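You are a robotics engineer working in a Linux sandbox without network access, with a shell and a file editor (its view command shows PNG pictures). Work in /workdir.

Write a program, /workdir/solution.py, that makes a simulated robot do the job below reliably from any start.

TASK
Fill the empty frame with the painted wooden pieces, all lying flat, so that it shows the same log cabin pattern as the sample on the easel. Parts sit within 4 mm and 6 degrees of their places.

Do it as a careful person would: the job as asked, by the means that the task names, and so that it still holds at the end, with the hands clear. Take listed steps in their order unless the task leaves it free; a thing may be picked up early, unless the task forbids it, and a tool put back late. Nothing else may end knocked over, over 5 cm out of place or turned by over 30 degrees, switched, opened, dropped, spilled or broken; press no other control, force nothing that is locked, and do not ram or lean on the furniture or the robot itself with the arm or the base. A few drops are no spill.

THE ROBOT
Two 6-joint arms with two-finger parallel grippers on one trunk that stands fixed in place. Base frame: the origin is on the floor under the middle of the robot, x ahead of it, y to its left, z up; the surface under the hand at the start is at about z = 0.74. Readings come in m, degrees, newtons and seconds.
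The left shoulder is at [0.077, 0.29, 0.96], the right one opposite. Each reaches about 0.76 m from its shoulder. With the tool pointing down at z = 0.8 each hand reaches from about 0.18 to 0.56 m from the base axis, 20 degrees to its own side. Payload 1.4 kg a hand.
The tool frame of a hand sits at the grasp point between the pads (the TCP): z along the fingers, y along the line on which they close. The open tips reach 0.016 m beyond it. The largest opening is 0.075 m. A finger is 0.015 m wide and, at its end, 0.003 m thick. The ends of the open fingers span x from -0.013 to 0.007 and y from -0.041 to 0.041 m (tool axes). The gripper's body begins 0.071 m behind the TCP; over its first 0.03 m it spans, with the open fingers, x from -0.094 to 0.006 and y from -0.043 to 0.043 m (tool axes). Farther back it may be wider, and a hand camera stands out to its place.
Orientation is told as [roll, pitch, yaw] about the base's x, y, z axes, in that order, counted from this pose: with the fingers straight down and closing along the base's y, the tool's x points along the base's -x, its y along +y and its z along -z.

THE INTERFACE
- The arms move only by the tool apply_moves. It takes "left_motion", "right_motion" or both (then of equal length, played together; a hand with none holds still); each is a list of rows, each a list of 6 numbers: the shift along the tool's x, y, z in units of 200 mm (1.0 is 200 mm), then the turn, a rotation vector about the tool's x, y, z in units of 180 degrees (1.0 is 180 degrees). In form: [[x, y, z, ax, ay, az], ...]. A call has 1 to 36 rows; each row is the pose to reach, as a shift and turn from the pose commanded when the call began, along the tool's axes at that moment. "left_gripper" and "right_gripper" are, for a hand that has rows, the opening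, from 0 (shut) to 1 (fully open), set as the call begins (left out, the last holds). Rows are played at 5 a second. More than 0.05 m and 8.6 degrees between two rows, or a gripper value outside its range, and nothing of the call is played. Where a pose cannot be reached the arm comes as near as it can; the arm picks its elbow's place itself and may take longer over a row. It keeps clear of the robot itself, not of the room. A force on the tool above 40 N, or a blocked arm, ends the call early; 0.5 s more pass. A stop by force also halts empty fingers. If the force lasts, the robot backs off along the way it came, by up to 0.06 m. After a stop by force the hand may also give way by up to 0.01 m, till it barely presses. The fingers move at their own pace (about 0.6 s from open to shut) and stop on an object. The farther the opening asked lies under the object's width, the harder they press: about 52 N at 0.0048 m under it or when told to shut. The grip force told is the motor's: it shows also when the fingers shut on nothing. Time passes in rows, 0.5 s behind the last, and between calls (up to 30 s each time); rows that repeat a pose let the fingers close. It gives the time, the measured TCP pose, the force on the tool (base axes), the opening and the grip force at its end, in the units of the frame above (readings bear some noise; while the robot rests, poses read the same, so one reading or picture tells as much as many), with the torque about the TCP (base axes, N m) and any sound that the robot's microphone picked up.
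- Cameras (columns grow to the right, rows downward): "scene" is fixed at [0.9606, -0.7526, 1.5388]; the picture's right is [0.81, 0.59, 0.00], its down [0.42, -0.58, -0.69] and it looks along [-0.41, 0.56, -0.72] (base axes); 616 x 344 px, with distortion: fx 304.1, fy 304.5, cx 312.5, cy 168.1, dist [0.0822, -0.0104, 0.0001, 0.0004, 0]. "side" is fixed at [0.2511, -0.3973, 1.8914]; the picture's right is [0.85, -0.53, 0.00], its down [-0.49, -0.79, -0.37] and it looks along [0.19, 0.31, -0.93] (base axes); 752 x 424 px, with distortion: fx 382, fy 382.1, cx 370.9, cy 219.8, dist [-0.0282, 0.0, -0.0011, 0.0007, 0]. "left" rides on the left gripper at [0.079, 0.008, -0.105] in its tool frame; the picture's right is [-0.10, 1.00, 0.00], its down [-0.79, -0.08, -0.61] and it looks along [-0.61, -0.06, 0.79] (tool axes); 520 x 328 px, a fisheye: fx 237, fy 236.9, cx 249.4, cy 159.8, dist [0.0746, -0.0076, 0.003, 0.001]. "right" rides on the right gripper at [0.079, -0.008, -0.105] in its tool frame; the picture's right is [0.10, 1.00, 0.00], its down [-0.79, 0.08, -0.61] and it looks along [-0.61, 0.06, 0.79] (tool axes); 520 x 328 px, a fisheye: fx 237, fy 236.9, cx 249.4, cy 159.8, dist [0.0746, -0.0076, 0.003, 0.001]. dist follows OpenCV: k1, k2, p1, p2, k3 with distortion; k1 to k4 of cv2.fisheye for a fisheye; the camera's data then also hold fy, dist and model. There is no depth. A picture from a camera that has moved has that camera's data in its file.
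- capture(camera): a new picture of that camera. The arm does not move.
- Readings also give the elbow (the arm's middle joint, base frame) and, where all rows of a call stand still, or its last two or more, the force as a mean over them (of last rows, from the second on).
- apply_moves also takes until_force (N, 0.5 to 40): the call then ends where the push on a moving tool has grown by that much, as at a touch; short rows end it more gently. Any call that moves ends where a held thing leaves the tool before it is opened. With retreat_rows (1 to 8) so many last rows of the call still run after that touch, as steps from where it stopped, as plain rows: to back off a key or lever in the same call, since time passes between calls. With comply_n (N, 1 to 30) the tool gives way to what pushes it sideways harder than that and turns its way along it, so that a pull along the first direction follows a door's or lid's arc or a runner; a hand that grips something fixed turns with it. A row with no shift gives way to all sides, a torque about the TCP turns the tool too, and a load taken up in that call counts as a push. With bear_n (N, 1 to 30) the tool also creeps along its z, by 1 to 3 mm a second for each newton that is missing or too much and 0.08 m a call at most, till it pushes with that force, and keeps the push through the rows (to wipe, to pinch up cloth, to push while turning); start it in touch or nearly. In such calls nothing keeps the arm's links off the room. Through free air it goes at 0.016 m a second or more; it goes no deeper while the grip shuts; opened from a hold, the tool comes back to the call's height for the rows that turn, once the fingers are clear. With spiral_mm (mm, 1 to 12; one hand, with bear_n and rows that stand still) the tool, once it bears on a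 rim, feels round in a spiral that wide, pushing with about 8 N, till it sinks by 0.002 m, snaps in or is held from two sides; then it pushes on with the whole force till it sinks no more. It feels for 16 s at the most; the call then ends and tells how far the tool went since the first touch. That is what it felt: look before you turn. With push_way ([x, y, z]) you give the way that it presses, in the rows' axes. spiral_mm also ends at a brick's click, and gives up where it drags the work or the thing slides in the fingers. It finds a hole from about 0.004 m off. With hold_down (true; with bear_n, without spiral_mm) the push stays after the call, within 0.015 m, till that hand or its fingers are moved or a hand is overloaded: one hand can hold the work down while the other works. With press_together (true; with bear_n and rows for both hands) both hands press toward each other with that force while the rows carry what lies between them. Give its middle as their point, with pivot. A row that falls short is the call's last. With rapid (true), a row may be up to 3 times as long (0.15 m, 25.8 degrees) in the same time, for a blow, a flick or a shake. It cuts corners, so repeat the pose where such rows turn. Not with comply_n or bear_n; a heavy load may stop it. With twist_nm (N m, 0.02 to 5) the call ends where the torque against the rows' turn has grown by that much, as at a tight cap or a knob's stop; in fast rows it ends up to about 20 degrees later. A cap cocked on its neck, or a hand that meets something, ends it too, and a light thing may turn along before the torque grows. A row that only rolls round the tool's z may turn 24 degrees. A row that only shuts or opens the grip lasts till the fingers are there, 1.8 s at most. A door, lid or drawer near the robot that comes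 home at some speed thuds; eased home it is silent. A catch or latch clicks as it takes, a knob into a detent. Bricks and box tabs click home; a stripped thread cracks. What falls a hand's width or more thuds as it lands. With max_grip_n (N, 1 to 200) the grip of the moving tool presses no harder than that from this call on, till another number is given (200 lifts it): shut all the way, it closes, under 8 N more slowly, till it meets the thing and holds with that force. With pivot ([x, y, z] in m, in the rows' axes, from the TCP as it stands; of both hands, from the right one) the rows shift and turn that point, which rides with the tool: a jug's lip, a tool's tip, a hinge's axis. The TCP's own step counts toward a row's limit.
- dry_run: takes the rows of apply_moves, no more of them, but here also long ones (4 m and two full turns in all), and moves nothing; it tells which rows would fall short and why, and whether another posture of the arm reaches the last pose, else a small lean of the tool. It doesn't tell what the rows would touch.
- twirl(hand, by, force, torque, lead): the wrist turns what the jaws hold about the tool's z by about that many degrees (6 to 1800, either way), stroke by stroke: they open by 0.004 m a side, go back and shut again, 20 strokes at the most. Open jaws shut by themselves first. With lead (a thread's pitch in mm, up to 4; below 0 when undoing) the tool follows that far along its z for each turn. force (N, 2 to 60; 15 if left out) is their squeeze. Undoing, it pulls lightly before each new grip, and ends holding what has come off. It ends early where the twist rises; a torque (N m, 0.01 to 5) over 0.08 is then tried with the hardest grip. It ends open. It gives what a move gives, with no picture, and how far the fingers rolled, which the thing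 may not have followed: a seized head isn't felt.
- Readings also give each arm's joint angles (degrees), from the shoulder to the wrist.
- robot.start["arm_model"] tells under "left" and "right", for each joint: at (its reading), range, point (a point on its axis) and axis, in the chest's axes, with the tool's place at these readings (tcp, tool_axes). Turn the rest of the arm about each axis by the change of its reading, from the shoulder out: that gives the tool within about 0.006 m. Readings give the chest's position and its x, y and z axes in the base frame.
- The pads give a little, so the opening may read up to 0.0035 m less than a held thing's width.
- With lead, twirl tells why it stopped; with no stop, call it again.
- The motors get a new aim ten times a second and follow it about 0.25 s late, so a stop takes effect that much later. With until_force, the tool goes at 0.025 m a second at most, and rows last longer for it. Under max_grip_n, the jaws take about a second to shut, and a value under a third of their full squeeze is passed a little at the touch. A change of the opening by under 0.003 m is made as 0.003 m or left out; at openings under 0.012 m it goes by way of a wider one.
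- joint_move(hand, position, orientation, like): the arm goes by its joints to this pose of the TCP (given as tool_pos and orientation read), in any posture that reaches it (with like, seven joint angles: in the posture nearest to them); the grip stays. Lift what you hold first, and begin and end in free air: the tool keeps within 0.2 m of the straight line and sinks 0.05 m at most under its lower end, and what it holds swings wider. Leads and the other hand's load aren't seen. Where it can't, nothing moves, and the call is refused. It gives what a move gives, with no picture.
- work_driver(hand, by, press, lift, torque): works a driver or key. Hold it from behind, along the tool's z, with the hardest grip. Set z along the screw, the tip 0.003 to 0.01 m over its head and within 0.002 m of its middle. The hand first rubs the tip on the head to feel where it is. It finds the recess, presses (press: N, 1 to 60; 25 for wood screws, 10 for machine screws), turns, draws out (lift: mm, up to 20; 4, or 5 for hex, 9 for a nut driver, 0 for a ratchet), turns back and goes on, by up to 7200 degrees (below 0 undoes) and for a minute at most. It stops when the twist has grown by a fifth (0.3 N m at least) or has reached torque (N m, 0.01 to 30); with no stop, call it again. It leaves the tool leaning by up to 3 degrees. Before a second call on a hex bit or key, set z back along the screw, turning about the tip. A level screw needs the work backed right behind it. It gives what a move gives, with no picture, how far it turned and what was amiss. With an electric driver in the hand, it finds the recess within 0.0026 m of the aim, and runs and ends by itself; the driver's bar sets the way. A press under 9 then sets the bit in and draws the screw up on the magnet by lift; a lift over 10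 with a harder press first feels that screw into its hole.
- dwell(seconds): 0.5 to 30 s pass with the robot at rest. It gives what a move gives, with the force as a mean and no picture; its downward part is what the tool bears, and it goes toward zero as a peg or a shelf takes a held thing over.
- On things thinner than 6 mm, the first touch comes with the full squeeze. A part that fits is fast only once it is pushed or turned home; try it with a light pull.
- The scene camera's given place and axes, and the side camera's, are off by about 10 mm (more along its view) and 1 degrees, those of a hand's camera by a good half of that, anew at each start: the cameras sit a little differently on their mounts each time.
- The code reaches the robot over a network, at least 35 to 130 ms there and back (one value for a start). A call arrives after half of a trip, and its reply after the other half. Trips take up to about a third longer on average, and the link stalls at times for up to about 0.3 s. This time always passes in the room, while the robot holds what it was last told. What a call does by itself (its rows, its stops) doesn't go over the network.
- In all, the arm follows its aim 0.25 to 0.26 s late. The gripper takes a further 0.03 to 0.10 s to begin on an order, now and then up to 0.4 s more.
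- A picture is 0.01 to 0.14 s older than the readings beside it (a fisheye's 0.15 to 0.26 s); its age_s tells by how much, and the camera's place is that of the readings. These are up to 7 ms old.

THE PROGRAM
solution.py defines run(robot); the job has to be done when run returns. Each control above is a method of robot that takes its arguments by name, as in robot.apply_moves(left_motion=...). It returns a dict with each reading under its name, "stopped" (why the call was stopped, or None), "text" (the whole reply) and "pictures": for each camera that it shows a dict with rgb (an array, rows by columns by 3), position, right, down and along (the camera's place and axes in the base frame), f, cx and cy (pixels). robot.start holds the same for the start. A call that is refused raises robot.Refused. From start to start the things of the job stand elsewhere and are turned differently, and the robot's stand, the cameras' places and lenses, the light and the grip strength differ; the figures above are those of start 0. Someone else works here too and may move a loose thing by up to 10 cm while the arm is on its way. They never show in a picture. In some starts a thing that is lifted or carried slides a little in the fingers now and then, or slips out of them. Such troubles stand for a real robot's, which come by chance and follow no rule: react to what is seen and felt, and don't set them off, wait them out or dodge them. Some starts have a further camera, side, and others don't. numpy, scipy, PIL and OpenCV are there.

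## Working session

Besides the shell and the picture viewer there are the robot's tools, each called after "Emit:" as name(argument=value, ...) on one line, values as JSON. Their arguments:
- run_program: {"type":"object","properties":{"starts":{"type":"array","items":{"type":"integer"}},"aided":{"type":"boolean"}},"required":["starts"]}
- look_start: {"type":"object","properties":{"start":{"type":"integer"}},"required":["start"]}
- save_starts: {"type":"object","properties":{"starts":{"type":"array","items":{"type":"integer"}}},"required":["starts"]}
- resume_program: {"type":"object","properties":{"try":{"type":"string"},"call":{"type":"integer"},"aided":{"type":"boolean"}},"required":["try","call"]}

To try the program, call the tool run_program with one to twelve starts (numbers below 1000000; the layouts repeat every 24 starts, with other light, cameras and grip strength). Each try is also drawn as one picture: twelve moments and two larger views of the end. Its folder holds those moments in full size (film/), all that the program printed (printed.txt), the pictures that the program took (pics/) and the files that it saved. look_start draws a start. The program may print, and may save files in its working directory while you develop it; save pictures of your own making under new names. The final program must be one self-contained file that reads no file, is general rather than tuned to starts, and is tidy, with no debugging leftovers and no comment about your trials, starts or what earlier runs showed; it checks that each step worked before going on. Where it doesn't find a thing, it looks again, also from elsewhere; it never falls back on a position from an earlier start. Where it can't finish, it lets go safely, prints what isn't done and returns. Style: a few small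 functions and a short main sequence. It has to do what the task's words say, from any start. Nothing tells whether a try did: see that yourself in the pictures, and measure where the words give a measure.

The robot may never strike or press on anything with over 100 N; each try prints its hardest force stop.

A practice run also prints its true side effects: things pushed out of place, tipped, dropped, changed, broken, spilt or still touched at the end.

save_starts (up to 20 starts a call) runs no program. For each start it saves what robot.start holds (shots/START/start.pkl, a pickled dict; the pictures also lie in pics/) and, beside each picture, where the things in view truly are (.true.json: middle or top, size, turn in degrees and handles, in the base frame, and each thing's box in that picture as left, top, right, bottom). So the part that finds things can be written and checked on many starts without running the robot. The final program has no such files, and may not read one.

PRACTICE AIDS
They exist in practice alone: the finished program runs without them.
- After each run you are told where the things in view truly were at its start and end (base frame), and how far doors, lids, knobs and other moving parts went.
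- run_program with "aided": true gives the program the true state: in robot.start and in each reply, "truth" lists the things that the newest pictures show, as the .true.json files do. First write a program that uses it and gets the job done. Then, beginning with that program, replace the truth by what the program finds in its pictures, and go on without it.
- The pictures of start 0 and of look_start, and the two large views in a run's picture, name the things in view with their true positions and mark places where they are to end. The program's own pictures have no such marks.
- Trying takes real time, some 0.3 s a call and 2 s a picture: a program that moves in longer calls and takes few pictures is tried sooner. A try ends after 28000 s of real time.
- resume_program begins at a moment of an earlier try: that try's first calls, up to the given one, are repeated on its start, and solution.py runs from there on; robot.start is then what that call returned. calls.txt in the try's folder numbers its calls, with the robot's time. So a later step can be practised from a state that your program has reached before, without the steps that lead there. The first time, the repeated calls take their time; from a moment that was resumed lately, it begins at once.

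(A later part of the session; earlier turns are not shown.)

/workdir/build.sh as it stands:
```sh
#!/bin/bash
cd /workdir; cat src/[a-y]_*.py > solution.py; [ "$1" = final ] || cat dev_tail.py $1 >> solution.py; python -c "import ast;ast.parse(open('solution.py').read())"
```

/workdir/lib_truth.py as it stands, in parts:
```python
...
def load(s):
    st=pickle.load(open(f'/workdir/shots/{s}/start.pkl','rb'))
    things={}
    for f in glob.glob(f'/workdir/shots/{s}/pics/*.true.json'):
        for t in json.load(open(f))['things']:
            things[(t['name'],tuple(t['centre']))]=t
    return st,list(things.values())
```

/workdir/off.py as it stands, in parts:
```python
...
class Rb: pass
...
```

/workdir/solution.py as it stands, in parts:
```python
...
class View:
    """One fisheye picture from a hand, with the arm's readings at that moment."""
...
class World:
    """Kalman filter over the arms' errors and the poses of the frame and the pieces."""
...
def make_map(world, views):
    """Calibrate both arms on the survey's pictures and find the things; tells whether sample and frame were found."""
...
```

```bash
cd /workdir && cat src/f_survey.py src/g_plan.py
```

```text
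# ---------------------------------------------------------------- the first survey

# Bearing, radius, height, tilt, lean and turn of the tool.
STATIONS = [(-55, 0.25, 0.96, -10, 0, 0), (-35, 0.4, 0.92, 0, 15, -40), (15, 0.35, 1.0, 10, 0, -100),
            (25, 0.4, 0.96, 10, 0, -75), (0, 0.35, 0.96, 20, -20, -20), (-10, 0.25, 0.94, -10, 0, 0),
            (45, 0.33, 0.93, 0, 0, 0), (20, 0.35, 0.96, 20, 20, 20), (-5, 0.3, 1.0, 10, -15, 40),
            (-5, 0.4, 1.0, 30, 0, 75), (-35, 0.35, 1.0, 10, 0, 100)]
PARKED = (-60, 0.28, 0.98, 0, 0, 0)
TABLE_TINT = np.array([1.0, 0.72, 0.46])
CELL = 3 * MM
CELLS = grid(np.arange(-0.1, 1.0, CELL), np.arange(-1.0, 0.9, CELL))
MAP_SHAPE = len(np.arange(-0.1, 1.0, CELL)), -1


def balance_colours(arm, views):
    """Scale the camera's channels so that the table gets its usual tint."""
    pixels = np.concatenate([view.rgb[:200:4, 100:420:4].reshape(-1, 3) for view in views]).astype(float)
    warmth = pixels[:, 0] - pixels[:, 2]
    arm.balance = np.float32(TABLE_TINT / np.median(pixels[warmth > 0.6 * np.percentile(warmth, 97)], axis=0))


def calibrate_fingers(world, arm, views):
    found, prior = fingertip_pixels(views), world.state.copy()
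    for _ in range(3):
        R, p = arm.mount(arm.error + np.r_[np.zeros((1, 24)), 1e-6 * np.eye(24)])
        pixels = views[0].pixels((fingertips(views[0].opening) - p[:, None]) @ R).reshape(25, 4)
        jacobian = np.zeros((4, len(prior)))
        jacobian[:, arm.index] = (pixels[1:] - pixels[0]).T / 1e-6
        cov = world.correct(prior, world.cov, jacobian, found.ravel() - pixels[0], np.ones(4))
    world.cov = cov


def calibrate_roughly(world, views):
    """Adjust the arms until patches of the same paint coincide between the pictures."""
    blobs = [[(paint, pixels) for paint in range(DARK) if paint != WHITE for pixels in view.patches(paint)] for view in views]
    centres = [np.array([pixels.mean(0) for _, pixels in found]).reshape(-1, 2) for found in blobs]
    source, colour = np.array([(n, colour) for n, found in enumerate(blobs) for colour, _ in found]).T
    first, second = np.nonzero((colour[:, None] == colour) & (source[:, None] < source))
    prior = world.state.copy()
    for scale in np.geomspace(0.06, 0.005, 16):
        errors = world.state[:48] + np.r_[np.zeros((1, 48)), 1e-6 * np.eye(48)]
        spots = np.concatenate([view.on_plane(pixels, TABLE + 0.6 * STRIP, errors[:, view.arm.index])
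                                for view, pixels in zip(views, centres)], axis=1)[..., :2]
        near = norm(spots[0] - np.array([views[n].arm.base[:2] for n in source])) < 0.85
        gaps = spots[:, first] - spots[:, second]
        weight = near[first] * near[second] / (1 + (norm(gaps[0]) / scale) ** 2) ** 2 / scale**2
        jacobian = np.zeros((2 * len(first), len(prior)))
        jacobian[:, :48] = (gaps[1:] - gaps[0]).reshape(48, -1).T / 1e-6
        world.correct(prior, world.cov, jacobian, -gaps[0].ravel(), np.repeat(weight, 2))


def paint_map(views, height):
    """For each cell of a level plane, the share of the pictures that show each label there."""
    votes = np.zeros((len(CELLS), HIDDEN + 1), np.float32)
    points = np.c_[CELLS, np.full(len(CELLS), height)]
    for view in views:
        way = view.arm.camera(view.q)[1] - points
        weight = (way[:, 2] / norm(way)) ** 2 / norm(way)
        cells = np.flatnonzero(weight > 0.2)
        votes[cells, view.at(view.project(points[cells]))] += weight[cells]
    return (votes[:, :HIDDEN] / (votes[:, :HIDDEN].sum(1, keepdims=True) + 0.2)).reshape(*MAP_SHAPE, HIDDEN)


def find_table(shares):
    """Distance of each cell from the table's edge."""
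    bare = cv2.morphologyEx(np.uint8(shares[..., OTHER] > 0.6), cv2.MORPH_OPEN, np.ones((7, 7)))
    _, patches, stats, _ = cv2.connectedComponentsWithStats(bare)
    hull = cv2.convexHull(cv2.findNonZero(np.uint8(patches == 1 + stats[1:, 4].argmax())))
    return CELL * cv2.distanceTransform(cv2.fillConvexPoly(0 * bare, hull, 1), cv2.DIST_L2, 3)


def find_sample(world, views):
    """Pose of the sample on its easel, from the rings of paint round its red square."""
    marks = [(piece.slot[0] + slot_half(piece) * step * np.eye(2)[piece.slot[1]], piece.paint)
             for piece in world.pieces for step in (-0.7, 0, 0.7)]
    points, colours = np.array([[*xy, 0] for xy, _ in marks]), np.array([colour for _, colour in marks])

    def score(poses):
        R = rot(2, poses[:, 3]) @ rot(1, -poses[:, 4])
        spots = poses[:, None, :3] + points @ R.transpose(0, 2, 1)
        return np.mean([view.at(view.project(spots)) == colours for view in views], axis=(0, 2))

    guesses = []
    for view in views:
        _, _, stats, centres = cv2.connectedComponentsWithStats(np.uint8(view.labels == RED))
        for spot in view.on_plane(centres[1:][stats[1:, 4] > 40], TABLE + 0.108):
            guesses += [[*spot, yaw, 59 * DEG] for yaw in np.arange(-80, 81, 20) * DEG]
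    if not guesses:
        return None
    guesses = np.array(guesses)
    pose, fit = best_of(score, guesses[score(guesses).argmax()], np.array([0.01, 0.01, 0.01, 0.15, 0.05]), world.rng, 80, 7)
    return pose if fit > 0.05 else None


def find_frame(world, shares, facing):
    """The frame is a dark square with table all round it."""
    dark, cells = shares[..., DARK] - shares[..., OTHER], np.arange(-45, 46) * CELL
    best = -np.inf
    for yaw in facing + np.arange(-45, 45, 3) * DEG:
        extent = abs(grid(cells, cells) @ rot(2, yaw)[:2, :2]).max(1).reshape(91, 91)
        inside, ring = extent < FRAME_OUT, abs(extent - FRAME_OUT - 0.01) < 0.01
        response = cv2.filter2D(dark, -1, np.float32(inside / inside.sum() - ring / ring.sum())) * (world.table > 0.05)
        if response.max() > best:
            best, pose = response.max(), (rot(2, yaw), np.r_[CELLS[response.argmax()], TABLE + FRAME_HEIGHT / 2])
    if best > 1:
        world.put(world.frame, pose, LYING)
    return best > 1


def rectangle(points):
    """Centre, yaw, length and width of the least rectangle round some points of the table."""
    centre, size, angle = cv2.minAreaRect(np.float32(points[:, :2] / MM))
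    return np.r_[np.array(centre) * MM, (angle + 90 * (size[1] > size[0])) * DEG, max(size) * MM, min(size) * MM]


def find_pieces(world, shares):
    """Share out the patches of each paint among the pieces by their sizes."""
    for paint in {piece.paint for piece in world.pieces}:
        count, patches = cv2.connectedComponents(np.uint8((shares[..., paint] > 0.5) & (world.table > 0)))
        found = np.array([rectangle(CELLS[patches.ravel() == n]) for n in range(1, count)]).reshape(-1, 5)
        pieces = [piece for piece in world.pieces if piece.paint == paint]
        misfit = np.array([norm((found[:, 3:] - 2 * piece.half[:2]) * [1, 0.7]) for piece in pieces])
        for row, column in zip(*linear_sum_assignment(np.minimum(misfit, 22 * MM) ** 2)):
            if misfit[row, column] < 22 * MM:
                world.put(pieces[row], (rot(2, found[column, 2]), np.r_[found[column, :2], TABLE + STRIP / 2]), LYING)


def easel_boxes(sample):
    """The leaning board, and the ledge that it stands on."""
    level, foot = rot(2, sample[3]), np.r_[sample[:2], TABLE]
    board = level @ rot(1, -sample[4])
    return [(board, sample[:3] + board @ [0.015, 0, -0.015], np.array([0.135, 0.112, 0.022])),
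            (level, foot + level @ [0.01, 0, 0], np.array([0.085, 0.112, 0.025]))]


def table_margin(world, points):
    """How far points are inside the table's edge."""
    cells = np.clip((points[..., :2] - CELLS[0]) / CELL, 0, np.array(world.table.shape) - 1).astype(int)
    return world.table[cells[..., 0], cells[..., 1]]


def fit_to_patch(world, view, piece, pixels):
    """Lay a piece over a patch of its paint, flat on the table or propped up; gives how well that fits, and the pose."""
    trials = []
    for lift, play in ((0, LYING), (6 * MM, LOOSE), (13 * MM, LOOSE), (22 * MM, LOOSE)):
        x, y, yaw, length, _ = rectangle(view.on_plane(pixels, TABLE + STRIP + lift))
        if -14 * MM < length - 2 * piece.half[0] < 30 * MM and not any(trial[0] > 1.65 for trial in trials):
            world.put(piece, (rot(2, yaw), np.array([x, y, TABLE + STRIP / 2 + lift])), play)
            world.state[piece.index], score = world.guess(view, piece, world.state[piece.index], 1.5 * play)
            world.align_alone(view, [piece], (5, 3, 2))
            world.try_poses(view, piece, world.moved_along(piece, SLIDES[:2]), 0.04)
            pose = world.pose(piece)
            propped = world.clearance(carried(pose, outline(piece)), boxes=world.boxes([piece])) < 4 * MM
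            likely = 0.12 if lift == 0 else 0.0 if propped else -0.3
            trials.append(((piece.fit + max(score, 0)) * (piece.shown > 7) + likely, pose, play))
    piece.known = False
    return max(trials, key=lambda trial: trial[0], default=(0, None, None))


def discover(world, view, piece):
    """Look for a piece among the patches of its paint, telling it from others of that paint."""
    rivals = [other for other in world.pieces if other.paint == piece.paint and other.parent is None]
    before = {other: (world.pose(other), other.known, other.play) for other in rivals}
    labels = world.labels_without(view, [other for other in world.seated() if other.paint == piece.paint])
    state, cov, found = world.state.copy(), world.cov.copy(), {}
    for other in rivals:
        other.known = False
    for pixels in view.patches(piece.paint, labels):
        spot = view.on_plane(pixels.mean(0)[None], TABLE + STRIP)
        if (table_margin(world, spot) > 0 and norm(spot - view.arm.camera(view.q)[1]) < 0.5
                and world.clearance(spot[None] + 0.03 * Z, boxes=world.easel) > 0):
            *trial, winner = max(((*fit_to_patch(world, view, other, pixels), other) for other in rivals), key=lambda t: t[0])
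            elsewhere = before[winner][1] and winner is not piece and norm(before[winner][0][1] - spot) > 0.03
            if trial[0] > found.get(winner, [1.45 if elsewhere else 1.05])[0]:
                found[winner] = trial
    world.state[:], world.cov = state, cov
    for other in rivals:
        pose, other.known, other.play = before[other]
        if other in found and not (other.known and norm(pose[1] - found[other][1][1]) < 6 * MM):
            world.put(other, *found[other][1:])
            other.proof = 0.0
        other.seen = other in found
    for other, (_, pose, _) in found.items():
        if piece not in found and piece.known and norm(before[piece][0][1] - pose[1]) < 0.02:
            world.put(piece, before[other][0], LYING)
            piece.known, piece.proof = before[other][1], 0.0
    return piece.seen


def make_map(world, views):
    """Calibrate both arms on the survey's pictures and find the things; tells whether the pictures of both bear that out."""
    for arm in world.arms:
        own = [view for view in views if view.arm is arm]
        balance_colours(arm, own)
        calibrate_fingers(world, arm, own)
        for view in own:
            view.label()
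    calibrate_roughly(world, views)
    world.table = find_table(paint_map(views, TABLE))
    world.sample = find_sample(world, views)
    if world.sample is None:
        return False
    world.easel = easel_boxes(world.sample)
    for view in views:
        view.labels = world.labels_without(view, [])
    shares = paint_map(views, TABLE + 0.9 * STRIP)
    if not find_frame(world, shares, world.sample[3]):
        return False
    find_pieces(world, shares)
    cov = world.cov.copy()
    for _ in range(2):
        world.cov, sightings = cov.copy(), dict.fromkeys(world.arms, 0)
        for view in views:
            world.absorb(view)
            sightings[view.arm] += sum(piece.seen for piece in world.pieces)
    for piece in world.pieces:
        for view in views:
            if not piece.known:
                discover(world, view, piece)
    return min(sightings.values()) > 2 * len(STATIONS)


# ---------------------------------------------------------------- planning

SLACK = FRAME_IN - 5 * STRIP
DEPTH, STANDOFF = 9 * MM, 5 * MM
SHORTS = np.arange(0, 140, 10) * MM


def room(world, poses, opening, without=(), held=None):
    """How far the hand, and what it holds, stays from the table and the things at each pose."""
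    points = np.r_[body_points(), finger_points(opening)]
    if held is not None:
        points = np.r_[points, carried(world.local(held), outline(held)) @ DOWN]
    spots, margins = carried(poses, points), 4 * MM * (np.arange(len(points)) < len(body_points()))
    above = (spots[..., 2] - margins).min(-1) - TABLE
    return np.minimum(world.clearance(spots, margins, world.boxes([*without, held])), above)


def room_above(world, pose, opening, without=()):
    """The least room on the way down to a pose."""
    return room(world, shifted(pose, np.array([[0], [0.025], [0.05], [0.08]]) * Z), opening, without).min()


def spread(world, pose):
    """The widest opening that the fingers have room for at a pose."""
    return next((opening for opening in (WIDEST, 0.05) if room(world, pose, opening) > 8 * MM), 0.028)


def strain(arm, poses):
    """Cost of working at these poses: it grows near the joints' limits and past failures, and is infinite beyond the limits."""
    q = arm.joints(*poses)
    leeway = np.minimum(arm.leeway(q), arm.leeway(arm.joints(*shifted(poses, 0.015 * Z))))
    cost = np.maximum(1 - leeway / (20 * DEG), 0) ** 2 + 2.5 * arm.stretch(q) ** 2
    cost = cost + sum(2 * np.exp(-(norm(q - failure) / (15 * DEG)) ** 2) for failure in arm.failures)
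    return np.where(leeway > 0, cost, np.inf)


def lowest(R, opening):
    """Height of the fingertips' lowest corner over the TCP."""
    return (R[..., 2, :] @ finger_sections(0.0)[:, 0].reshape(-1, 3).T).min(-1) - abs(R[..., 2, 1]) * opening / 2


def grip_cost(piece, grip):
    """A grip should be upright and central, with the piece's end in the camera's sight."""
    R, p = grip
    tips, back = p + 0.012 * R[..., 2], -R[..., 0] * [1, 1, 0]
    unseen = (tips * back).sum(-1) / norm(back) + piece.half[0] > 0.074
    return (norm(tips[..., :2]) / 0.08) ** 2 + (R[..., 2, 0] / np.sin(27 * DEG)) ** 2 + 0.5 * unseen


def grasps(piece, deep=False):
    """Ways to pinch a piece, by its upper half or deep and leaning: the tool's poses in its axes, the openings and the costs."""
    length, width = piece.half[:2]
    if deep:
        choices = np.linspace(-1, 1, 7) * (length - 7 * MM), np.arange(-20, 51, 10) * DEG, np.array([-22, -12, 0, 12, 22]) * DEG
    else:
        choices = np.arange(9 * MM - length, length - 8 * MM, 9 * MM), np.arange(-20, 31, 10) * DEG, [0]
    along, tilt, roll = grid(*choices).T
    R, opening = rot(0, roll) @ rot(1, -tilt) @ DOWN, (2 * width + 10 * MM) / np.cos(roll)
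    tips = 3 * MM - STRIP / 2 if deep else STRIP / 2 - DEPTH
    p = np.c_[along - 0.012 * R[:, 0, 2], -0.016 * R[:, 1, 2], tips - lowest(R, opening)]
    cost = grip_cost(piece, (R, p)) + abs(roll) / (5 * DEG)
    return (R, p), opening, np.where(opening * abs(np.sin(roll)) < 11.5 * MM, cost, np.inf)


def slot_pose(piece):
    """A piece's place in the frame's axes, packed tight into the far left corner."""
    return rot(2, piece.slot[1] * np.pi / 2), np.r_[piece.slot[0] + SLACK, FLOOR + STRIP / 2]


def placings(world, arm, piece, grips):
    """For each grip the cost of the best way to lay the piece, its flip and how far short of its place."""
    R, p = slot_pose(piece)
    shorts = SHORTS[(SHORTS == 0) | (p[0] - slot_half(piece)[0] - SHORTS > 0.02 - FRAME_IN)]
    flip, short = grid(range(len(piece.flips)), shorts).T
    spots = R @ piece.flips[flip.astype(int)], p + 0.014 * Z - short[:, None] * X
    poses = chain(world.pose(world.frame), spots, (grips[0][:, None], grips[1][:, None]))
    cost = strain(arm, poses) + 3 * (short > 0) + short / 0.03
    fine = np.isfinite(cost)
    cost[fine] += np.where(world.clearance(carried(pick_of(poses, fine), body_points()), boxes=world.easel) < 6 * MM, np.inf, 0)
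    best = cost.argmin(1)
    return cost.min(1), piece.flips[flip[best].astype(int)], short[best]


def laying_costs(world, piece):
    """For each arm and grasp the cost of laying the piece; infinite where it is much worse than need be."""
    grips, _, cost = grasps(piece)
    costs = np.array([cost + placings(world, arm, piece, grips)[0] for arm in world.arms])
    return np.where(costs < costs.min() + 1.8, costs, np.inf)


def plan_pick(world, piece):
    """The best arm, grip and opening: straight for the frame if possible, else for a first move."""
    pose, onward = world.pose(piece), laying_costs(world, piece)
    for deep in (False, True):
        grips, opening, cost = grasps(piece, deep)
        options = []
        for arm, laying in zip(world.arms, onward):
            for flip in piece.flips:
                turned = chain((flip, np.zeros(3)), grips)
                total = strain(arm, chain(pose, turned)) + (cost if deep else np.minimum(laying, cost / 4 + onward.min() + 2))
                options += [(total[n], arm, pick_of(turned, n), opening[n]) for n in np.flatnonzero(np.isfinite(total))]
        least, best = np.inf, None
        for total, arm, grip, width in sorted(options, key=lambda option: option[0]):
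            if total < least:
                gap = room_above(world, chain(pose, grip), width, [piece])
                total += max(0.006 - gap, 0) / 0.003
                if gap > 1 * MM and total < least:
                    least, best = total, (arm, grip, width)
        if best:
            return best
    return None


def plan_rest(world, arm, piece, grip):
    """A free spot to put the piece down on, from where it can be taken to the frame."""
    x, y, yaw = grid(np.arange(0.24, 0.62, 0.03), np.arange(-0.6, 0.61, 0.03), np.arange(0, 360, 30) * DEG).T
    spots = rot(2, yaw), np.c_[x, y, np.full(len(x), TABLE + STRIP / 2)]
    cost = strain(arm, chain(spots, grip)) + norm(spots[1][:, :2] - [0.36, 0])
    cost[table_margin(world, spots[1]) < piece.half[0] + 0.03] = np.inf
    spots, cost = pick_of(spots, np.isfinite(cost)), cost[np.isfinite(cost)]
    axis = spots[1][:, None] + np.linspace(-1, 1, 9)[:, None] * piece.half[0] * spots[0][:, None, :, 0]
    gap = world.clearance(axis, piece.half[1], world.boxes([piece]))
    cost += np.where(gap > 0.012, np.maximum(0.035 - gap, 0) / 0.01, np.inf)
    spots, cost = pick_of(spots, np.isfinite(cost)), cost[np.isfinite(cost)]
    grips, onward = grasps(piece)[0], np.full(len(cost), 20.0)
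    for other, laying in zip(world.arms, laying_costs(world, piece)):
        for n in np.argsort(laying)[:8]:
            for flip in piece.flips:
                onward = np.minimum(onward, laying[n] + strain(other, chain(spots, (flip, np.zeros(3)), pick_of(grips, n))))
    for n in np.argsort(cost + onward)[:50]:
        if room_above(world, shifted(chain(pick_of(spots, n), grip), 8 * MM * Z), 0.045, [piece]) > 4 * MM:
            return pick_of(spots, n)
    return None


def leaning(arm, spot, lean, yaw):
    """Tool axes that are turned by the yaw, then leant to reach out toward the spot."""
    bearing = np.arctan2(*(spot - arm.base)[1::-1])
    return rot(2, bearing) @ rot(1, -lean) @ rot(2, yaw - bearing) @ DOWN


def plan_push(world, piece, spot, way, distance):
    """An arm, a pose of its shut fingers (in the piece's axes) just short of a spot on the piece's side, and their stroke."""
    points, bottom = finger_points(0.0), world.pose(piece)[1][2] - STRIP / 2
    lean, turn, height = grid(np.array([0, 12, 24, 34, 44, 52, 60]) * DEG, np.arange(0, 360, 45) * DEG, np.array([5, 6.5, 9, 13.5]) * MM).T
    options = []
    for arm in world.arms:
        R = leaning(arm, spot, lean, np.arctan2(way[1], way[0]) + turn)
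        fingers = points @ R.transpose(0, 2, 1)
        rise = height - lowest(R, 0.0)
        ahead = np.where(fingers[..., 2] + rise[:, None] < STRIP + 1 * MM, fingers @ way, -1)
        front = ahead > ahead.max(1, keepdims=True) - 1 * MM
        slope = (ahead.max(1) - (finger_sections(0.0)[:, 0].reshape(-1, 3) @ (way @ R).T).max(0)) / (STRIP - height)
        p = spot - (fingers * front[..., None]).sum(1) / front.sum(1, keepdims=True)
        p[:, 2] = bottom + rise
        start, end = (R, p - STANDOFF * way), (R, p + distance * way)
        # A finger that slopes over the piece would pin it down, and a high push would roll one that is not flat.
        cost = 4 * slope**2 + height / (0.02 if piece.play is LYING else 0.003) + 0.6 * abs(np.sin(2 * turn))
        cost += strain(arm, start) + strain(arm, end) + lean / (40 * DEG)
        for n in np.flatnonzero(np.isfinite(cost)):
            gap = min(room_above(world, pick_of(start, n), 0.0), room_above(world, pick_of(end, n), 0.0, [piece]))
            if gap > 1.5 * MM:
                options.append((cost[n] + max(0.004 - gap, 0) / 0.002, arm, pick_of(start, n)))
    if not options:
        return None
    _, arm, start = min(options, key=lambda option: option[0])
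    return arm, chain(invert(world.pose(piece)), start), (STANDOFF + distance) * way


def shoves(piece):
    """Pushes on a piece's sides, in its axes: spot, way, distance and the pose that friction lets the piece end in."""
    length, width = piece.half[:2]
    sides = [(along * (length - 7 * MM) * X + side * width * Y, -side * Y) for along, side in grid(np.linspace(-1, 1, 5), [-1, 1])]
    sides += [(side * length * X, -side * X) for side in (-1, 1)]
    spot, way = np.array([(spot, rot(2, skew) @ way) for spot, way in sides for skew in (-0.4, 0, 0.4)]).transpose(1, 0, 2)
    turn, stages = np.zeros(len(spot)), []
    for distance in np.arange(1, 7) * 0.01:
        lever = apply(rot(2, turn), spot)
        turn = turn + 0.01 * np.cross(lever, way)[:, 2] / (norm(lever) ** 2 + (0.8 * length) ** 2)
        stages.append((spot, way, np.full(len(spot), distance), turn))
    spot, way, distance, turn = (np.concatenate(column) for column in zip(*stages[1::2]))
    return spot, way, distance, (rot(2, turn), spot + distance[:, None] * way - apply(rot(2, turn), spot))


def plan_shove(world, piece):
    """A push that brings a piece that cannot be pinched nearer, or into the open, and its outcome."""
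    pose, (spot, way, distance, outcome) = world.pose(piece), shoves(piece)
    ends, (grips, _, grip_costs) = chain(pose, outcome), grasps(piece, deep=True)
    pinch = [(strain(arm, chain(pick_of(ends, np.s_[:, None]), (flip, np.zeros(3)), grips)) + grip_costs).min(1)
             for arm in world.arms for flip in piece.flips]
    away = np.min([norm((ends[1] - arm.base)[:, :2]) for arm in world.arms], axis=0)
    rims = carried(ends, outline(piece) + 4 * MM * Z)
    fixed = world.boxes([other for other in world.pieces if other.parent is None or other is piece])
    cost = np.minimum(np.min(pinch, axis=0), 10) / 2 + np.maximum(away - 0.5, 0) / 0.015 + 10 * (outcome[0][:, 0, 0] < 0.8)
    cost += np.maximum(0.015 - world.clearance(rims, boxes=world.boxes([piece])), 0) / 0.004
    cost += 20 * (world.clearance(rims, boxes=fixed) < 0) + 20 * (table_margin(world, rims).min(1) < 0.01)
    for n in np.argsort(cost)[:60]:
        plan = plan_push(world, piece, carried(pose, spot)[n], pose[0] @ way[n], distance[n])
        if plan:
            return *plan, pick_of(outcome, n)
    return None


def gaps_of(world, piece):
    """How far each end of a piece is from its place, and the piece's axes, both in the frame's axes."""
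    (R, p), (turn, place) = chain(invert(world.pose(world.frame)), world.pose(piece)), slot_pose(piece)
    R = max((R @ flip for flip in piece.flips), key=lambda R: R[:, 0] @ turn[:, 0])
    return place - p + np.outer([-1, 1], (turn - R)[:, 0]) * piece.half[0], R


def plan_nudge(world, piece, extra):
    """A push that brings a piece in the frame toward its place, or down from what it rests on, and its outcome."""
    gaps, R = gaps_of(world, piece)
    along, across = piece.slot[1], 1 - piece.slot[1]
    downhill = R[:2, 2] * slot_half(piece)
    needs = np.maximum(gaps[:, :2], 0) if piece.play is LYING else gaps[:, :2] + downhill * (abs(downhill) > 1.5 * MM)
    lengthwise, sign = needs[:, along].mean(), np.sign(max(needs[:, across], key=abs))
    sideways = np.maximum(sign * needs[:, across], 0)
    if sideways.max() > min(abs(lengthwise), 3 * MM + 0.1 * abs(lengthwise)):
        share = 0.6 * np.clip(np.diff(sideways)[0] / (0.25 * sideways.sum() + 2 * MM), -1, 1)
        axis, need = across, np.interp(share, [-1, 1], sideways)
        offset = share * piece.half[0] * R[:, 0] - sign * R[:, 1:] @ (piece.half[1:] * np.sign(R[across, 1:]))
    else:
        axis, need, sign = along, abs(lengthwise), 1 if lengthwise >= 0 else -1
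        offset = -sign * piece.half[0] * R[:, 0]
    turn, pose = world.pose(world.frame)[0], world.pose(piece)
    way, distance = sign * turn[:, axis], min(need + extra, 0.04)
    plan = plan_push(world, piece, pose[1] + turn @ offset, way, distance)
    return plan and (*plan, (np.eye(3), min(need, distance) * way @ pose[0]))


def plan_view(world, spot, distance):
    """An arm and a pose from which its camera looks steeply at a spot, and otherwise than the last time."""
    yaw, tilt, extra = grid(np.arange(0, 360, 20) * DEG, np.arange(-45, 31, 15) * DEG, [0, 0.06, 0.14]).T
    R = rot(2, yaw) @ rot(1, -tilt) @ DOWN
    sight, last = R @ [-0.4, 0, 0.917], (spot - world.eye) / norm(spot - world.eye)
    options = []
    for arm in world.arms:
        poses = R, spot - (distance + extra)[:, None] * sight - R @ arm.given_mount[1]
        cost = strain(arm, poses) + 4 * (1 + sight[:, 2]) + extra / 0.1 + 4 * np.maximum(0.55 - norm(sight - last), 0)
        cost += 0.3 * abs(arm.joints(*poses) - arm.q).max(1) + 5 * (room(world, poses, WIDEST) < 0.02)
        options.append((cost.min(), arm, pick_of(poses, cost.argmin())))
    cost, *best = min(options, key=lambda option: option[0])
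    return best if np.isfinite(cost) else None
```

```bash
cd /workdir && cat src/h_act.py; cat dv.py
```

```text
# ---------------------------------------------------------------- looking and moving about

def held_by(world, arm):
    return next((piece for piece in world.pieces if piece.parent is arm), None)


def snapshot(world, arm, pause=0.3):
    """A picture that is taken once the arm has stopped swaying."""
    for _ in range(3):
        time.sleep(pause + 2 * arm.stretch(arm.q))
        view = View(world.robot.capture(camera=arm.side)["pictures"][arm.side], arm)
        sway, arm.q = norm(forward(view.q)[1] - forward(arm.q)[1]), view.q
        if sway < 2 * MM:
            break
    return view


def look(world, arm, piece=None):
    """Take in a picture, another if the frame is missed or jumps; a piece that does not show where it should is sought in all of it."""
    held, frame = held_by(world, arm), world.frame
    if held:
        world.stir(held, 0.3 * HELD)
    state, cov, q_seen = world.state.copy(), world.cov, arm.q_seen
    for pause in (0.3, 3):
        world.state[:], world.cov, arm.q_seen = state, cov.copy(), q_seen
        view = snapshot(world, arm, pause)
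        world.absorb(view, piece or held)
        if (frame.seen or frame.shown < 25) and norm((world.state - state)[frame.index[:2]]) < 5 * MM:
            break
    if piece and piece.seen:
        world.check_length(view, piece)
    elif piece:
        if piece.shown > 4:
            world.lose(piece)
        if not piece.known:
            discover(world, view, piece)
    return view


def swing(world, arm, goal):
    """Go through free air to these joint angles, by a detour if something is in the way; an empty hand opens."""
    options, held = [], held_by(world, arm)
    opening = arm.opening if held else min(spread(world, arm.tool(q)) for q in (arm.q, goal))
    for rise, pull in ((0, 0), (0.04, 0.03), (0.08, 0.1), (0.14, 0.18)):
        stops = [arm.q, goal]
        for q in (arm.q, goal) if rise else ():
            R, p = arm.tool(q)
            outward = (p - arm.base) * [1, 1, 0]
            stops.insert(-1, arm.joints(R, p + rise * Z - min(pull, norm(outward) - 0.25) * outward / norm(outward)))
        path = np.concatenate([np.linspace(first, second, 14) for first, second in zip(stops, stops[1:])])
        gaps = room(world, arm.tool(path), opening, held=held)
        options.append((min(gaps.min() - min(gaps[0], gaps[-1], 0.02), -3 * MM), -rise, stops))
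    return arm.play([*max(options, key=lambda option: option[:2])[2][1:], goal], None if held else opening)


def park(world, arm):
    if not arm.parked:
        swing(world, arm, arm.station(*PARKED))
    arm.parked = True


def travel(world, arm, goal):
    """Bring one arm to these joint angles, with the other standing aside; tells whether it got there."""
    park(world, world.arms[arm is world.arms[0]])
    if arm.parked:
        arm.jump(arm.station(*PARKED))
    arm.parked = False
    return swing(world, arm, goal)


def hover(world, arm, pose):
    """Go above a pose, high enough for the camera to look down on what lies there."""
    height = max(0.055, TABLE + 0.13 - chain(pose, arm.given_mount)[1][2])
    return travel(world, arm, arm.joints(*shifted(pose, height * Z)))


def come_clear(world, arm):
    arm.rise(0.03, spread(world, shifted(arm.tool(), 0.03 * Z)))


def inspect(world, spot, distance, piece=None):
    """Look at a spot from a new side; gives the picture, if there was a way to."""
    plan = plan_view(world, spot, distance)
    if plan and travel(world, plan[0], plan[0].joints(*plan[1])):
        return look(world, plan[0], piece)
    return None


def find(world, piece):
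    """Seek a lost piece where it was last, then all over the table."""
    last = np.r_[world.pose(piece if piece.play is not None else world.frame)[1][:2], TABLE]
    spots = grid(np.arange(0.15, 0.8, 0.2), np.arange(-0.8, 0.9, 0.2), [TABLE])
    spots = sorted(spots[table_margin(world, spots) > 0], key=lambda spot: norm(spot - last))
    for spot, distance in [(last, 0.2), (last, 0.28), (last, 0.24)] + [(spot, 0.28) for spot in spots]:
        if not piece.known:
            inspect(world, spot, distance, piece)
    return piece.known


def identify(world, piece):
    """Look at a piece from new sides until it is clear that it is not its twin, which is one strip's width longer or shorter."""
    for distance in (0.22, 0.28, 0.2, 0.26, 0.23):
        if piece.known and piece.proof < 0.45 and world.twin_of(piece):
            inspect(world, world.pose(piece)[1], distance, piece)


def find_frame_again(world):
    """Seek the frame round its last place until a picture bears it out."""
    views = []
    for distance in (0.24, 0.32, 0.3, 0.34, 0.28, 0.32):
        view = inspect(world, world.pose(world.frame)[1], distance)
        if view and world.frame.seen and world.frame.fit > 0.68:
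            return True
        if view:
            view.labels = world.labels_without(view, [])
            views.append(view)
        if len(views) > 1:
            find_frame(world, paint_map(views, TABLE + FRAME_HEIGHT), world.state[world.frame.index[5]])
    return False


def survey(robot):
    """Look over the table with both hands, from other sides again if the things are not made out."""
    for aside in (0, 12, -12):
        world, views = World(robot), []
        for arm in world.arms:
            arm.jump(arm.station(*PARKED))
        for arm in world.arms:
            for bearing, *station in STATIONS:
                arm.jump(arm.station(bearing + aside, *station))
                views.append(snapshot(world, arm))
            arm.jump(arm.station(*PARKED))
        if make_map(world, views):
            return world
    return None


# ---------------------------------------------------------------- handling the pieces

def holds(arm, piece):
    return abs(arm.opening - 2 * piece.half[1]) < 8 * MM


def carrying(world, arm, piece):
    """Whether the piece is still in the fingers; if not, the hand comes clear and it counts as lost."""
    if piece.parent is arm and holds(arm, piece):
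        return True
    world.lose(piece)
    come_clear(world, arm)
    return False


def approach(world, arm, piece, pose, opening):
    """Come down to a pose that is given in the piece's axes; tells whether the piece stayed and the hand got there."""
    planned = world.pose(piece)
    arrived = hover(world, arm, chain(planned, pose))
    for height in (0.018, 0.0):
        if arrived:
            world.stir(piece, 0.4 * piece.play)
            look(world, arm, piece)
            if norm(carried(world.pose(piece), SIGNS * piece.half) - carried(planned, SIGNS * piece.half)).max() > 0.012:
                if piece.parent:
                    arm.fail(chain(planned, pose))
                arm.rise(0.005 if height else 0.04)
                return False
            goal = shifted(chain(world.pose(piece), pose), height * Z)
            arrived = piece.known and (arm.glide(goal, opening, free=True) if height else arm.reach(goal, opening))
    if not arrived:
        arm.fail(chain(planned, pose))
        arm.rise(0.04)
    return arrived


def pick(world, piece, arm, grip, opening):
    """Pinch the piece and lift it; tells whether it is in the hand."""
    if not approach(world, arm, piece, grip, opening):
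        return False
    arm.grip(0.0)
    if holds(arm, piece):
        R, p = chain(invert(world.origin(arm)), world.pose(piece))
        roll, pitch, yaw = angles_of(R)
        lean = [0, pitch] if abs(wrap(yaw, np.pi)) < 1 else [roll, 0]
        squared = euler(np.r_[lean, yaw - wrap(yaw, np.pi / 2)]), p * [1, 0, 1]
        world.put(piece, chain(world.origin(arm), squared), HELD, arm)
        if arm.rise(0.05):
            look(world, arm)
    else:
        arm.fail(arm.tool())
    return carrying(world, arm, piece)


def grip_on(world, piece):
    """The tool's pose in the axes of the piece that it holds."""
    return chain(invert(world.local(piece)), (DOWN, np.zeros(3)))


def review(world, arm, piece, expected, parent):
    """Come clear of a piece that was just moved, and see where it has got to."""
    world.put(piece, expected, LOOSE, parent)
    come_clear(world, arm)
    look(world, arm, piece)
    if not piece.seen:
        inspect(world, expected[1], 0.2, piece)
    if piece.parent is None:
        world.flatten(piece)


def let_go(world, arm, piece, landing, parent=None):
    arm.grip(2 * piece.half[1] + 9 * MM)
    arm.rise(0.018)
    review(world, arm, piece, landing, parent)


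def rest(world, arm, piece, spot):
    """Put the piece down on the table for another grasp."""
    hover(world, arm, chain(spot, grip_on(world, piece)))
    if carrying(world, arm, piece):
        look(world, arm)
        pose = chain(spot, grip_on(world, piece))
        arm.glide(shifted(pose, max(2 * MM, TABLE + 2 * MM - pose[1][2] - lowest(pose[0], 0.03)) * Z))
        let_go(world, arm, piece, spot)


def jostle(world):
    world.stir(world.frame, 0.5 * LYING * [1, 1, 0, 0, 0, 0.5])
    for piece in world.seated():
        world.stir(piece, 0.2 * LYING)


def sliding_height(world, piece, spot):
    """The least lift over a spot in the frame at which the fingers, and the piece short of the spot, clear what is there."""
    lifts, sinking = np.arange(2.5, 15.6, 0.5) * MM, 1.5 * MM
    tools = chain(world.pose(world.frame), shifted(spot, (lifts[:, None] - sinking) * Z), grip_on(world, piece))
    fingers = [finger_points(2 * piece.half[1] + extra) for extra in (0, 9 * MM)]
    clear = world.clearance(carried(tools, np.concatenate(fingers)), boxes=world.boxes([piece])) > 1 * MM
    walled_in = (spot[1][:2] - slot_half(piece)).min() < 0.01 - FRAME_IN
    return max(lifts[clear].min(initial=lifts[-1]), 11 * MM * walled_in)


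def seat(world, arm, piece, flip, short):
    """Lower the piece beside its neighbours, slide it against them and let it drop the last bit."""
    turn, place = slot_pose(piece)
    turn, place, first = turn @ flip, place - short * X, not world.seated()

    def tool_for(gaps, lift, pitch=5 * DEG * first):
        return chain(world.pose(world.frame), (rot(1, pitch) @ turn, place - np.r_[gaps, -lift]), grip_on(world, piece))

    # The first piece dips its far end to feel the walls; one that nothing would stop stays a little short.
    slide = 9 * MM if first else sliding_height(world, piece, (turn, place))
    over_far_wall = place[0] + slot_half(piece)[0] > FRAME_IN - STRIP / 2 and slide > 5 * MM and not first
    apart = np.array([0 if short else 5, 5]) * MM
    against = np.array([0 if short else 4 if over_far_wall else -2.5, 2 if short > 0.03 else -2.5]) * MM
    arrived = hover(world, arm, tool_for(apart, 0.0))
    for lift, move in ((0.024, arm.glide), (slide, arm.reach)):
        if arrived and carrying(world, arm, piece):
            look(world, arm)
            arrived = world.frame.seen and move(tool_for(apart, lift))
    if piece.parent is arm and carrying(world, arm, piece):
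        if not arrived:
            if world.frame.seen:
                arm.fail(tool_for(apart, slide))
            arm.rise(0.04)
            return
        arm.glide(tool_for(against, slide), speed=0.015)
        if first:
            arm.glide(tool_for(against, 3 * MM, 0.0), speed=0.015)
        elif piece in world.in_order[-2:]:
            # The last two drop in beside the wall only if all that lies before them is packed tight.
            arm.glide(tool_for(against - 4 * MM * np.eye(2)[1 - piece.slot[1]], slide), speed=0.015)
        jostle(world)
        let_go(world, arm, piece, chain(world.pose(world.frame), (turn, place - np.r_[np.maximum(against, 0), 0])), world.frame)


def fetch(world, piece, plan):
    """Take the piece to its place, or to a spot from where that can be done."""
    arm, start = plan[0], world.pose(piece)
    if not pick(world, piece, *plan):
        return
    for _ in range(2):
        grip = grip_on(world, piece)
        cost, flip, short = (column[0] for column in placings(world, arm, piece, pick_of(grip, None)))
        depth = STRIP / 2 - grip[1][2] - lowest(grip[0], STRIP)
        sound = 4 * MM < depth < 11.8 * MM and abs(grip[0][2, 1]) < 0.1 and -grip[0][2, 2] > np.cos(34 * DEG)
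        if not cost + grip_cost(piece, grip) < laying_costs(world, piece).min() + 2.6:
            break
        if not (piece.seen and sound):
            arm.fail(chain(start, grip))
            break
        seat(world, arm, piece, flip, short)
        if piece.parent is not arm:
            return
        if not world.frame.seen:
            find_frame_again(world)
    rest(world, arm, piece, plan_rest(world, arm, piece, grip_on(world, piece)) or start)


def push(world, piece, plan):
    """Push a piece with the shut fingers; the stroke is shorter if the piece turns out to be farther on."""
    arm, start, stroke, outcome = plan
    way, gaps = stroke / norm(stroke), gaps_of(world, piece)[0]
    if approach(world, arm, piece, start, 0.0):
        gained = (gaps - gaps_of(world, piece)[0]).mean(0) @ (way @ world.pose(world.frame)[0])
        before, gained = world.pose(piece), min(gained, norm(outcome[1])) * way
        expected = shifted(chain(before, outcome), -gained)
        arm.glide(shifted(chain(before, start), stroke - gained), speed=0.025)
        arm.glide(shifted(arm.tool(), 0.02 * Z - 8 * MM * way))
        if piece.parent:
            jostle(world)
        review(world, arm, piece, expected, piece.parent)
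        if norm(world.pose(piece)[1] - before[1]) < 0.25 * norm(expected[1] - before[1]):
            arm.fail(chain(before, start))


# ---------------------------------------------------------------- the job

def pushable(world, piece):
    """Whether a piece lies in the frame so that pushes can bring it home."""
    gaps, R = gaps_of(world, piece)
    return (piece.known and gaps[:, :2].min() > -6 * MM and gaps[:, 1].max() < 0.025 and gaps[:, 2].min() > -0.013
            and R[piece.slot[1], 0] > np.cos(25 * DEG) and abs(slot_pose(piece)[1][0] - gaps[:, 0].mean()) < FRAME_IN)


def examine(world, piece):
    """Look at a piece in the frame from other sides until it is clear whether it lies flat."""
    for round_ in range(3):
        inspect(world, world.pose(piece)[1], 0.19, piece)
        if piece.parent is None or round_ != 1 and world.flatten(piece):
            return
        if round_ == 0:
            world.state[piece.index[2:5]] = FLOOR + STRIP / 2, 0, 0
            world.put(piece, world.pose(piece), LOOSE, world.frame)


def in_place(world, piece, tolerance):
    gaps = gaps_of(world, piece)[0][:, :2]
    return piece.parent is world.frame and piece.play is LYING and -3 * MM < gaps.min() and gaps.max() < tolerance


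def settle(world, piece):
    """Push a piece that is in the frame until it is seen to lie flat in its place; tells whether it does."""
    while pushable(world, piece):
        if piece.parent is None:
            world.put(piece, world.pose(piece), LOOSE, world.frame)
        if gaps_of(world, piece)[0].max() < 0.012:
            examine(world, piece)
        else:
            world.flatten(piece)
        if piece.seen and in_place(world, piece, min(2.2 + 0.3 * piece.nudges, 3.6) * MM):
            return True
        piece.nudges += 1
        if piece.nudges % 8 == 0 or piece.nudges > 24:
            break
        if piece.parent and pushable(world, piece):
            plan = plan_nudge(world, piece, (2 + 0.5 * (piece.nudges % 8)) * MM)
            if not plan:
                break
            push(world, piece, plan)
    return False


def tidy(world, but):
    """Push back the pieces that have shifted in the frame; from the outside in, which packs those out of reach too."""
    for piece in world.in_order[::-1]:
        if piece is not but and piece.parent is world.frame and not in_place(world, piece, 4.5 * MM):
            settle(world, piece)


def lay(world, piece):
    """Work on one piece until it is seen to lie flat in its place; tells whether it does."""
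    for arm in world.arms:
        arm.failures.clear()
    for attempt in range(20):
        tidy(world, piece)
        if not find(world, piece):
            return False
        # One that will not quite go home is left for the next pieces to press in.
        if settle(world, piece) or attempt > 3 and in_place(world, piece, 6 * MM):
            return True
        identify(world, piece)
        if not piece.known:
            continue
        if plan := attempt % 5 < 4 and plan_pick(world, piece):
            fetch(world, piece, plan)
        elif abs(gaps_of(world, piece)[0]).max() < 0.02:
            world.put(piece, chain(world.pose(world.frame), slot_pose(piece)), LOOSE, world.frame)
        elif plan := plan_shove(world, piece):
            push(world, piece, plan)
        else:
            inspect(world, world.pose(piece)[1], 0.22, piece)
            if not piece.seen:
                world.lose(piece)
    return False


def audit(world):
    """Look over the filled frame afresh; gives the pieces that are not seen lying flat in their places."""
    sightings = dict.fromkeys(world.pieces, 0)
    for piece in world.seated():
        world.put(piece, world.pose(piece), 0.7 * LOOSE, world.frame)
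        piece.nudges = 0
    for corner in np.array([[1, 1, 0], [-1, -1, 0], [1, -1, 0], [-1, 1, 0]]):
        if inspect(world, carried(world.pose(world.frame), 0.025 * corner), 0.2):
            sightings = {piece: count + piece.seen for piece, count in sightings.items()}
    return [piece for piece in world.in_order
            if not (sightings[piece] and world.flatten(piece) and in_place(world, piece, 4 * MM))]


def run(robot):
    world = survey(robot)
    if world is None:
        print("Not done: the sample, the frame or the pieces were not found.")
        return
    to_do = world.in_order
    for piece in to_do:
        find(world, piece)
    for _ in range(3):
        if to_do:
            all(lay(world, piece) for piece in to_do)
            to_do = audit(world)
    for arm in world.arms:
        park(world, arm)
    for piece in to_do:
        print("Not done: the", piece, "is not in its place.")
from off import *
def world_of(run,snap):
    M=pickle.load(open(f'runs/{run}/dbg/map.pkl','rb')); rb=Rb(); rb.start=load(0)[0]; w=World(rb)
    w.sample=M['sample']; w.easel=easel_boxes(w.sample); w.table=M['table'].astype(np.float32)
    for a,g in zip(w.arms,M['mounts']): a.given_mount=g
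    restore(w,snap if snap is not None else M['snap']); return w,M
def restore(w,s):
    w.state[:]=s['state']; w.cov=s['cov'].astype(float)
    for b,(par,k,play) in zip(w.bodies,s['b']): b.parent={None:None,'frame':w.frame,'right':w.arms[0],'left':w.arms[1]}[par]; b.known=k; b.play=play
    for a,x in zip(w.arms,s['arms']): a.q,a.q_seen,a.opening,a.balance,a.friction,a.sag,a.aim=x
def mkview(w,side,q,opening,png,lens):
    v=View.__new__(View); v.arm=w.arms[side=='left']; v.q=q; v.opening=opening; v.rgb=cv2.imdecode(png,1); v.size=np.array(v.rgb.shape[1::-1]); v.focal,v.centre,v.lens=lens; v.label(); return v
def get(run,n,when='after'):
    d=pickle.load(open(f'runs/{run}/dbg/{n:03d}.pkl','rb')); w,M=world_of(run,d[when]); v=mkview(w,d['side'],d['q'],d['opening'],d['png'],d['lens'])
    for b,s,f in zip(w.bodies,d['seen'],d['fit']): b.seen=s; b.fit=f
    return w,v
def show(run,ns,cols=3,sc=1.25,when='after',raw=False,crop=None):
    ims=[]
    for n in ns:
        w,v=get(run,n,when)
        if raw:
            for b in w.bodies: b.known=False
        im=overlay(w,v,sc)
        if crop: im=im[int(crop[1]*sc):int(crop[3]*sc),int(crop[0]*sc):int(crop[2]*sc)].copy()
        cv2.putText(im,str(n),(4,18),0,.6,(255,255,0),2); ims.append(im)
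    tile(ims,cols)
if __name__=='__main__':
    ns=list(map(int,sys.argv[2:])); show(sys.argv[1],ns,3 if len(ns)>4 else 2,1.0 if len(ns)>4 else 1.4)
```

```bash
cd /workdir && export OMP_NUM_THREADS=1 OPENBLAS_NUM_THREADS=1 && ./build.sh final && head -20 off.py && cat > w1.py <<'E'
from u3 import *
import solution, off, dv, u3, time
for run in sys.argv[1:]:
    run=run.split('/')[-1]
    M=pickle.load(open(f'runs/{run}/dbg/map.pkl','rb')); rb=Rb(); rb.start=load(0)[0]; w=World(rb)
    for a,g in zip(w.arms,M['mounts']): a.given_mount=g
    V=[]
    for side,q,op,png,lens in M['views']:
        v=View.__new__(View); v.arm=w.arms[side=='left']; v.q=q; v.opening=op; v.rgb=cv2.imdecode(png,1); v.size=np.array(v.rgb.shape[1::-1]); v.focal,v.centre,v.lens=lens; V.append(v)
    ab=w.absorb; S=[]
    def ab2(view,focus=None):
        ab(view,focus); S.append((view.arm.side,sum(p.seen for p in w.pieces)))
    w.absorb=ab2
    t=time.time(); ok=make_map(w,V); S=S[len(S)//2:]
    print(run,ok,len(V),[sum(n for s,n in S if s==side) for side in('right','left')],sum(p.known for p in w.pieces),'%.0fs'%(time.time()-t)); sys.stdout.flush()
E
ls -d runs/*/dbg/map.pkl | sed 's#runs/##; s#/dbg.*##' > maps.txt; wc -l maps.txt; tail -48 maps.txt | tr '\n' ' '
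```

```text
import pickle,glob,sys,time as _t
import numpy as np
from lib_truth import load
def src(parts):
    return ''.join(open(f).read() for f in sorted(glob.glob('/workdir/src/[%s]_*.py'%parts)))
open('/workdir/m.py','w').write(src('a-y'))
from m import *
import m
np.set_printoptions(precision=2,suppress=True,linewidth=200)
RUNS={0:'012',2:'013',6:'013',9:'013',13:'013',15:'013',20:'013',23:'013'}
class Rb: pass
def survey_views(s):
    rb=Rb(); rb.start=load(s)[0]; w=World(rb); V=[]; G=[]
    for tag,h,r,pic in pickle.load(open(f'runs/{RUNS[s]}_start{s}/log.pkl','rb')):
        a=w.arms[h=='left']; a.read(r); (V if tag=='survey' else G).append(View(pic,a))
    return w,V,G
PAL=np.array([[0,0,255],[255,255,255],[0,170,0],[0,230,255],[255,60,0],[220,150,255],[160,0,120],[170,220,220],[160,160,0],[20,40,70],[90,130,170],[0,0,0]],np.uint8)
def overlay(w,v,sc=1.5):
    im=cv2.resize((255*(v.rgb[:,:,::-1]/255.)**0.7).astype(np.uint8),None,fx=sc,fy=sc,interpolation=cv2.INTER_CUBIC)
    for b in w.bodies:
73 maps.txt
031_start61 031_start63 031_start69 031_start72 032_start73 032_start76 032_start78 032_start80 032_start81 032_start82 032_start83 032_start87 032_start88 032_start92 032_start93 032_start96 033_start101 033_start103 033_start108 033_start109 033_start110 033_start111 033_start113 033_start117 033_start69 033_start87 033_start98 033_start99 034_start114 034_start115 034_start118 034_start119 034_start120 034_start121 034_start122 034_start123 034_start127 034_start135 034_start140 034_start141 035_start122 035_start141 035_start145 035_start146 035_start151 035_start164 035_start165 035_start167 
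```

```bash
cd /workdir && export OMP_NUM_THREADS=1 OPENBLAS_NUM_THREADS=1 && (tail -32 maps.txt | head -16 | xargs python w1.py > w1a.txt 2>&1 &) ; cd /workdir; sleep 3; tail -16 maps.txt | timeout 560 xargs python w1.py > w1b.txt 2>&1; cat w1a.txt w1b.txt
```

```text
033_start101 True 22 [np.int64(50), np.int64(63)] 17 10s
033_start103 True 22 [np.int64(53), np.int64(51)] 17 9s
033_start108 True 22 [np.int64(50), np.int64(58)] 17 11s
033_start109 True 22 [np.int64(58), np.int64(48)] 17 11s
033_start110 True 22 [np.int64(60), np.int64(58)] 17 9s
033_start111 False 22 [np.int64(62), np.int64(4)] 17 8s
033_start113 True 22 [np.int64(59), np.int64(61)] 17 10s
033_start117 True 22 [np.int64(65), np.int64(55)] 17 12s
033_start69 True 22 [np.int64(61), np.int64(56)] 17 9s
033_start87 False 22 [np.int64(63), np.int64(4)] 16 10s
033_start98 True 22 [np.int64(49), np.int64(61)] 17 12s
033_start99 True 22 [np.int64(57), np.int64(59)] 17 9s
034_start114 True 22 [np.int64(58), np.int64(52)] 17 9s
034_start115 True 22 [np.int64(54), np.int64(54)] 17 9s
034_start118 True 22 [np.int64(59), np.int64(61)] 17 10s
034_start120 True 22 [np.int64(52), np.int64(45)] 17 10s
034_start121 True 22 [np.int64(59), np.int64(48)] 17 9s
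034_start122 True 22 [np.int64(49), np.int64(60)] 17 11s
034_start123 True 22 [np.int64(59), np.int64(62)] 17 10s
034_start127 True 22 [np.int64(53), np.int64(54)] 17 9s
034_start135 False 22 [np.int64(66), np.int64(4)] 17 9s
034_start140 True 22 [np.int64(58), np.int64(64)] 17 10s
034_start141 True 22 [np.int64(60), np.int64(51)] 17 9s
035_start122 True 22 [np.int64(49), np.int64(60)] 17 9s
035_start141 True 22 [np.int64(60), np.int64(52)] 17 9s
035_start145 True 22 [np.int64(62), np.int64(52)] 17 9s
035_start146 True 22 [np.int64(49), np.int64(61)] 17 10s
035_start151 True 22 [np.int64(55), np.int64(53)] 17 9s
035_start164 True 22 [np.int64(59), np.int64(66)] 17 9s
035_start165 True 22 [np.int64(64), np.int64(53)] 17 11s
035_start167 True 22 [np.int64(48), np.int64(53)] 17 10s
```

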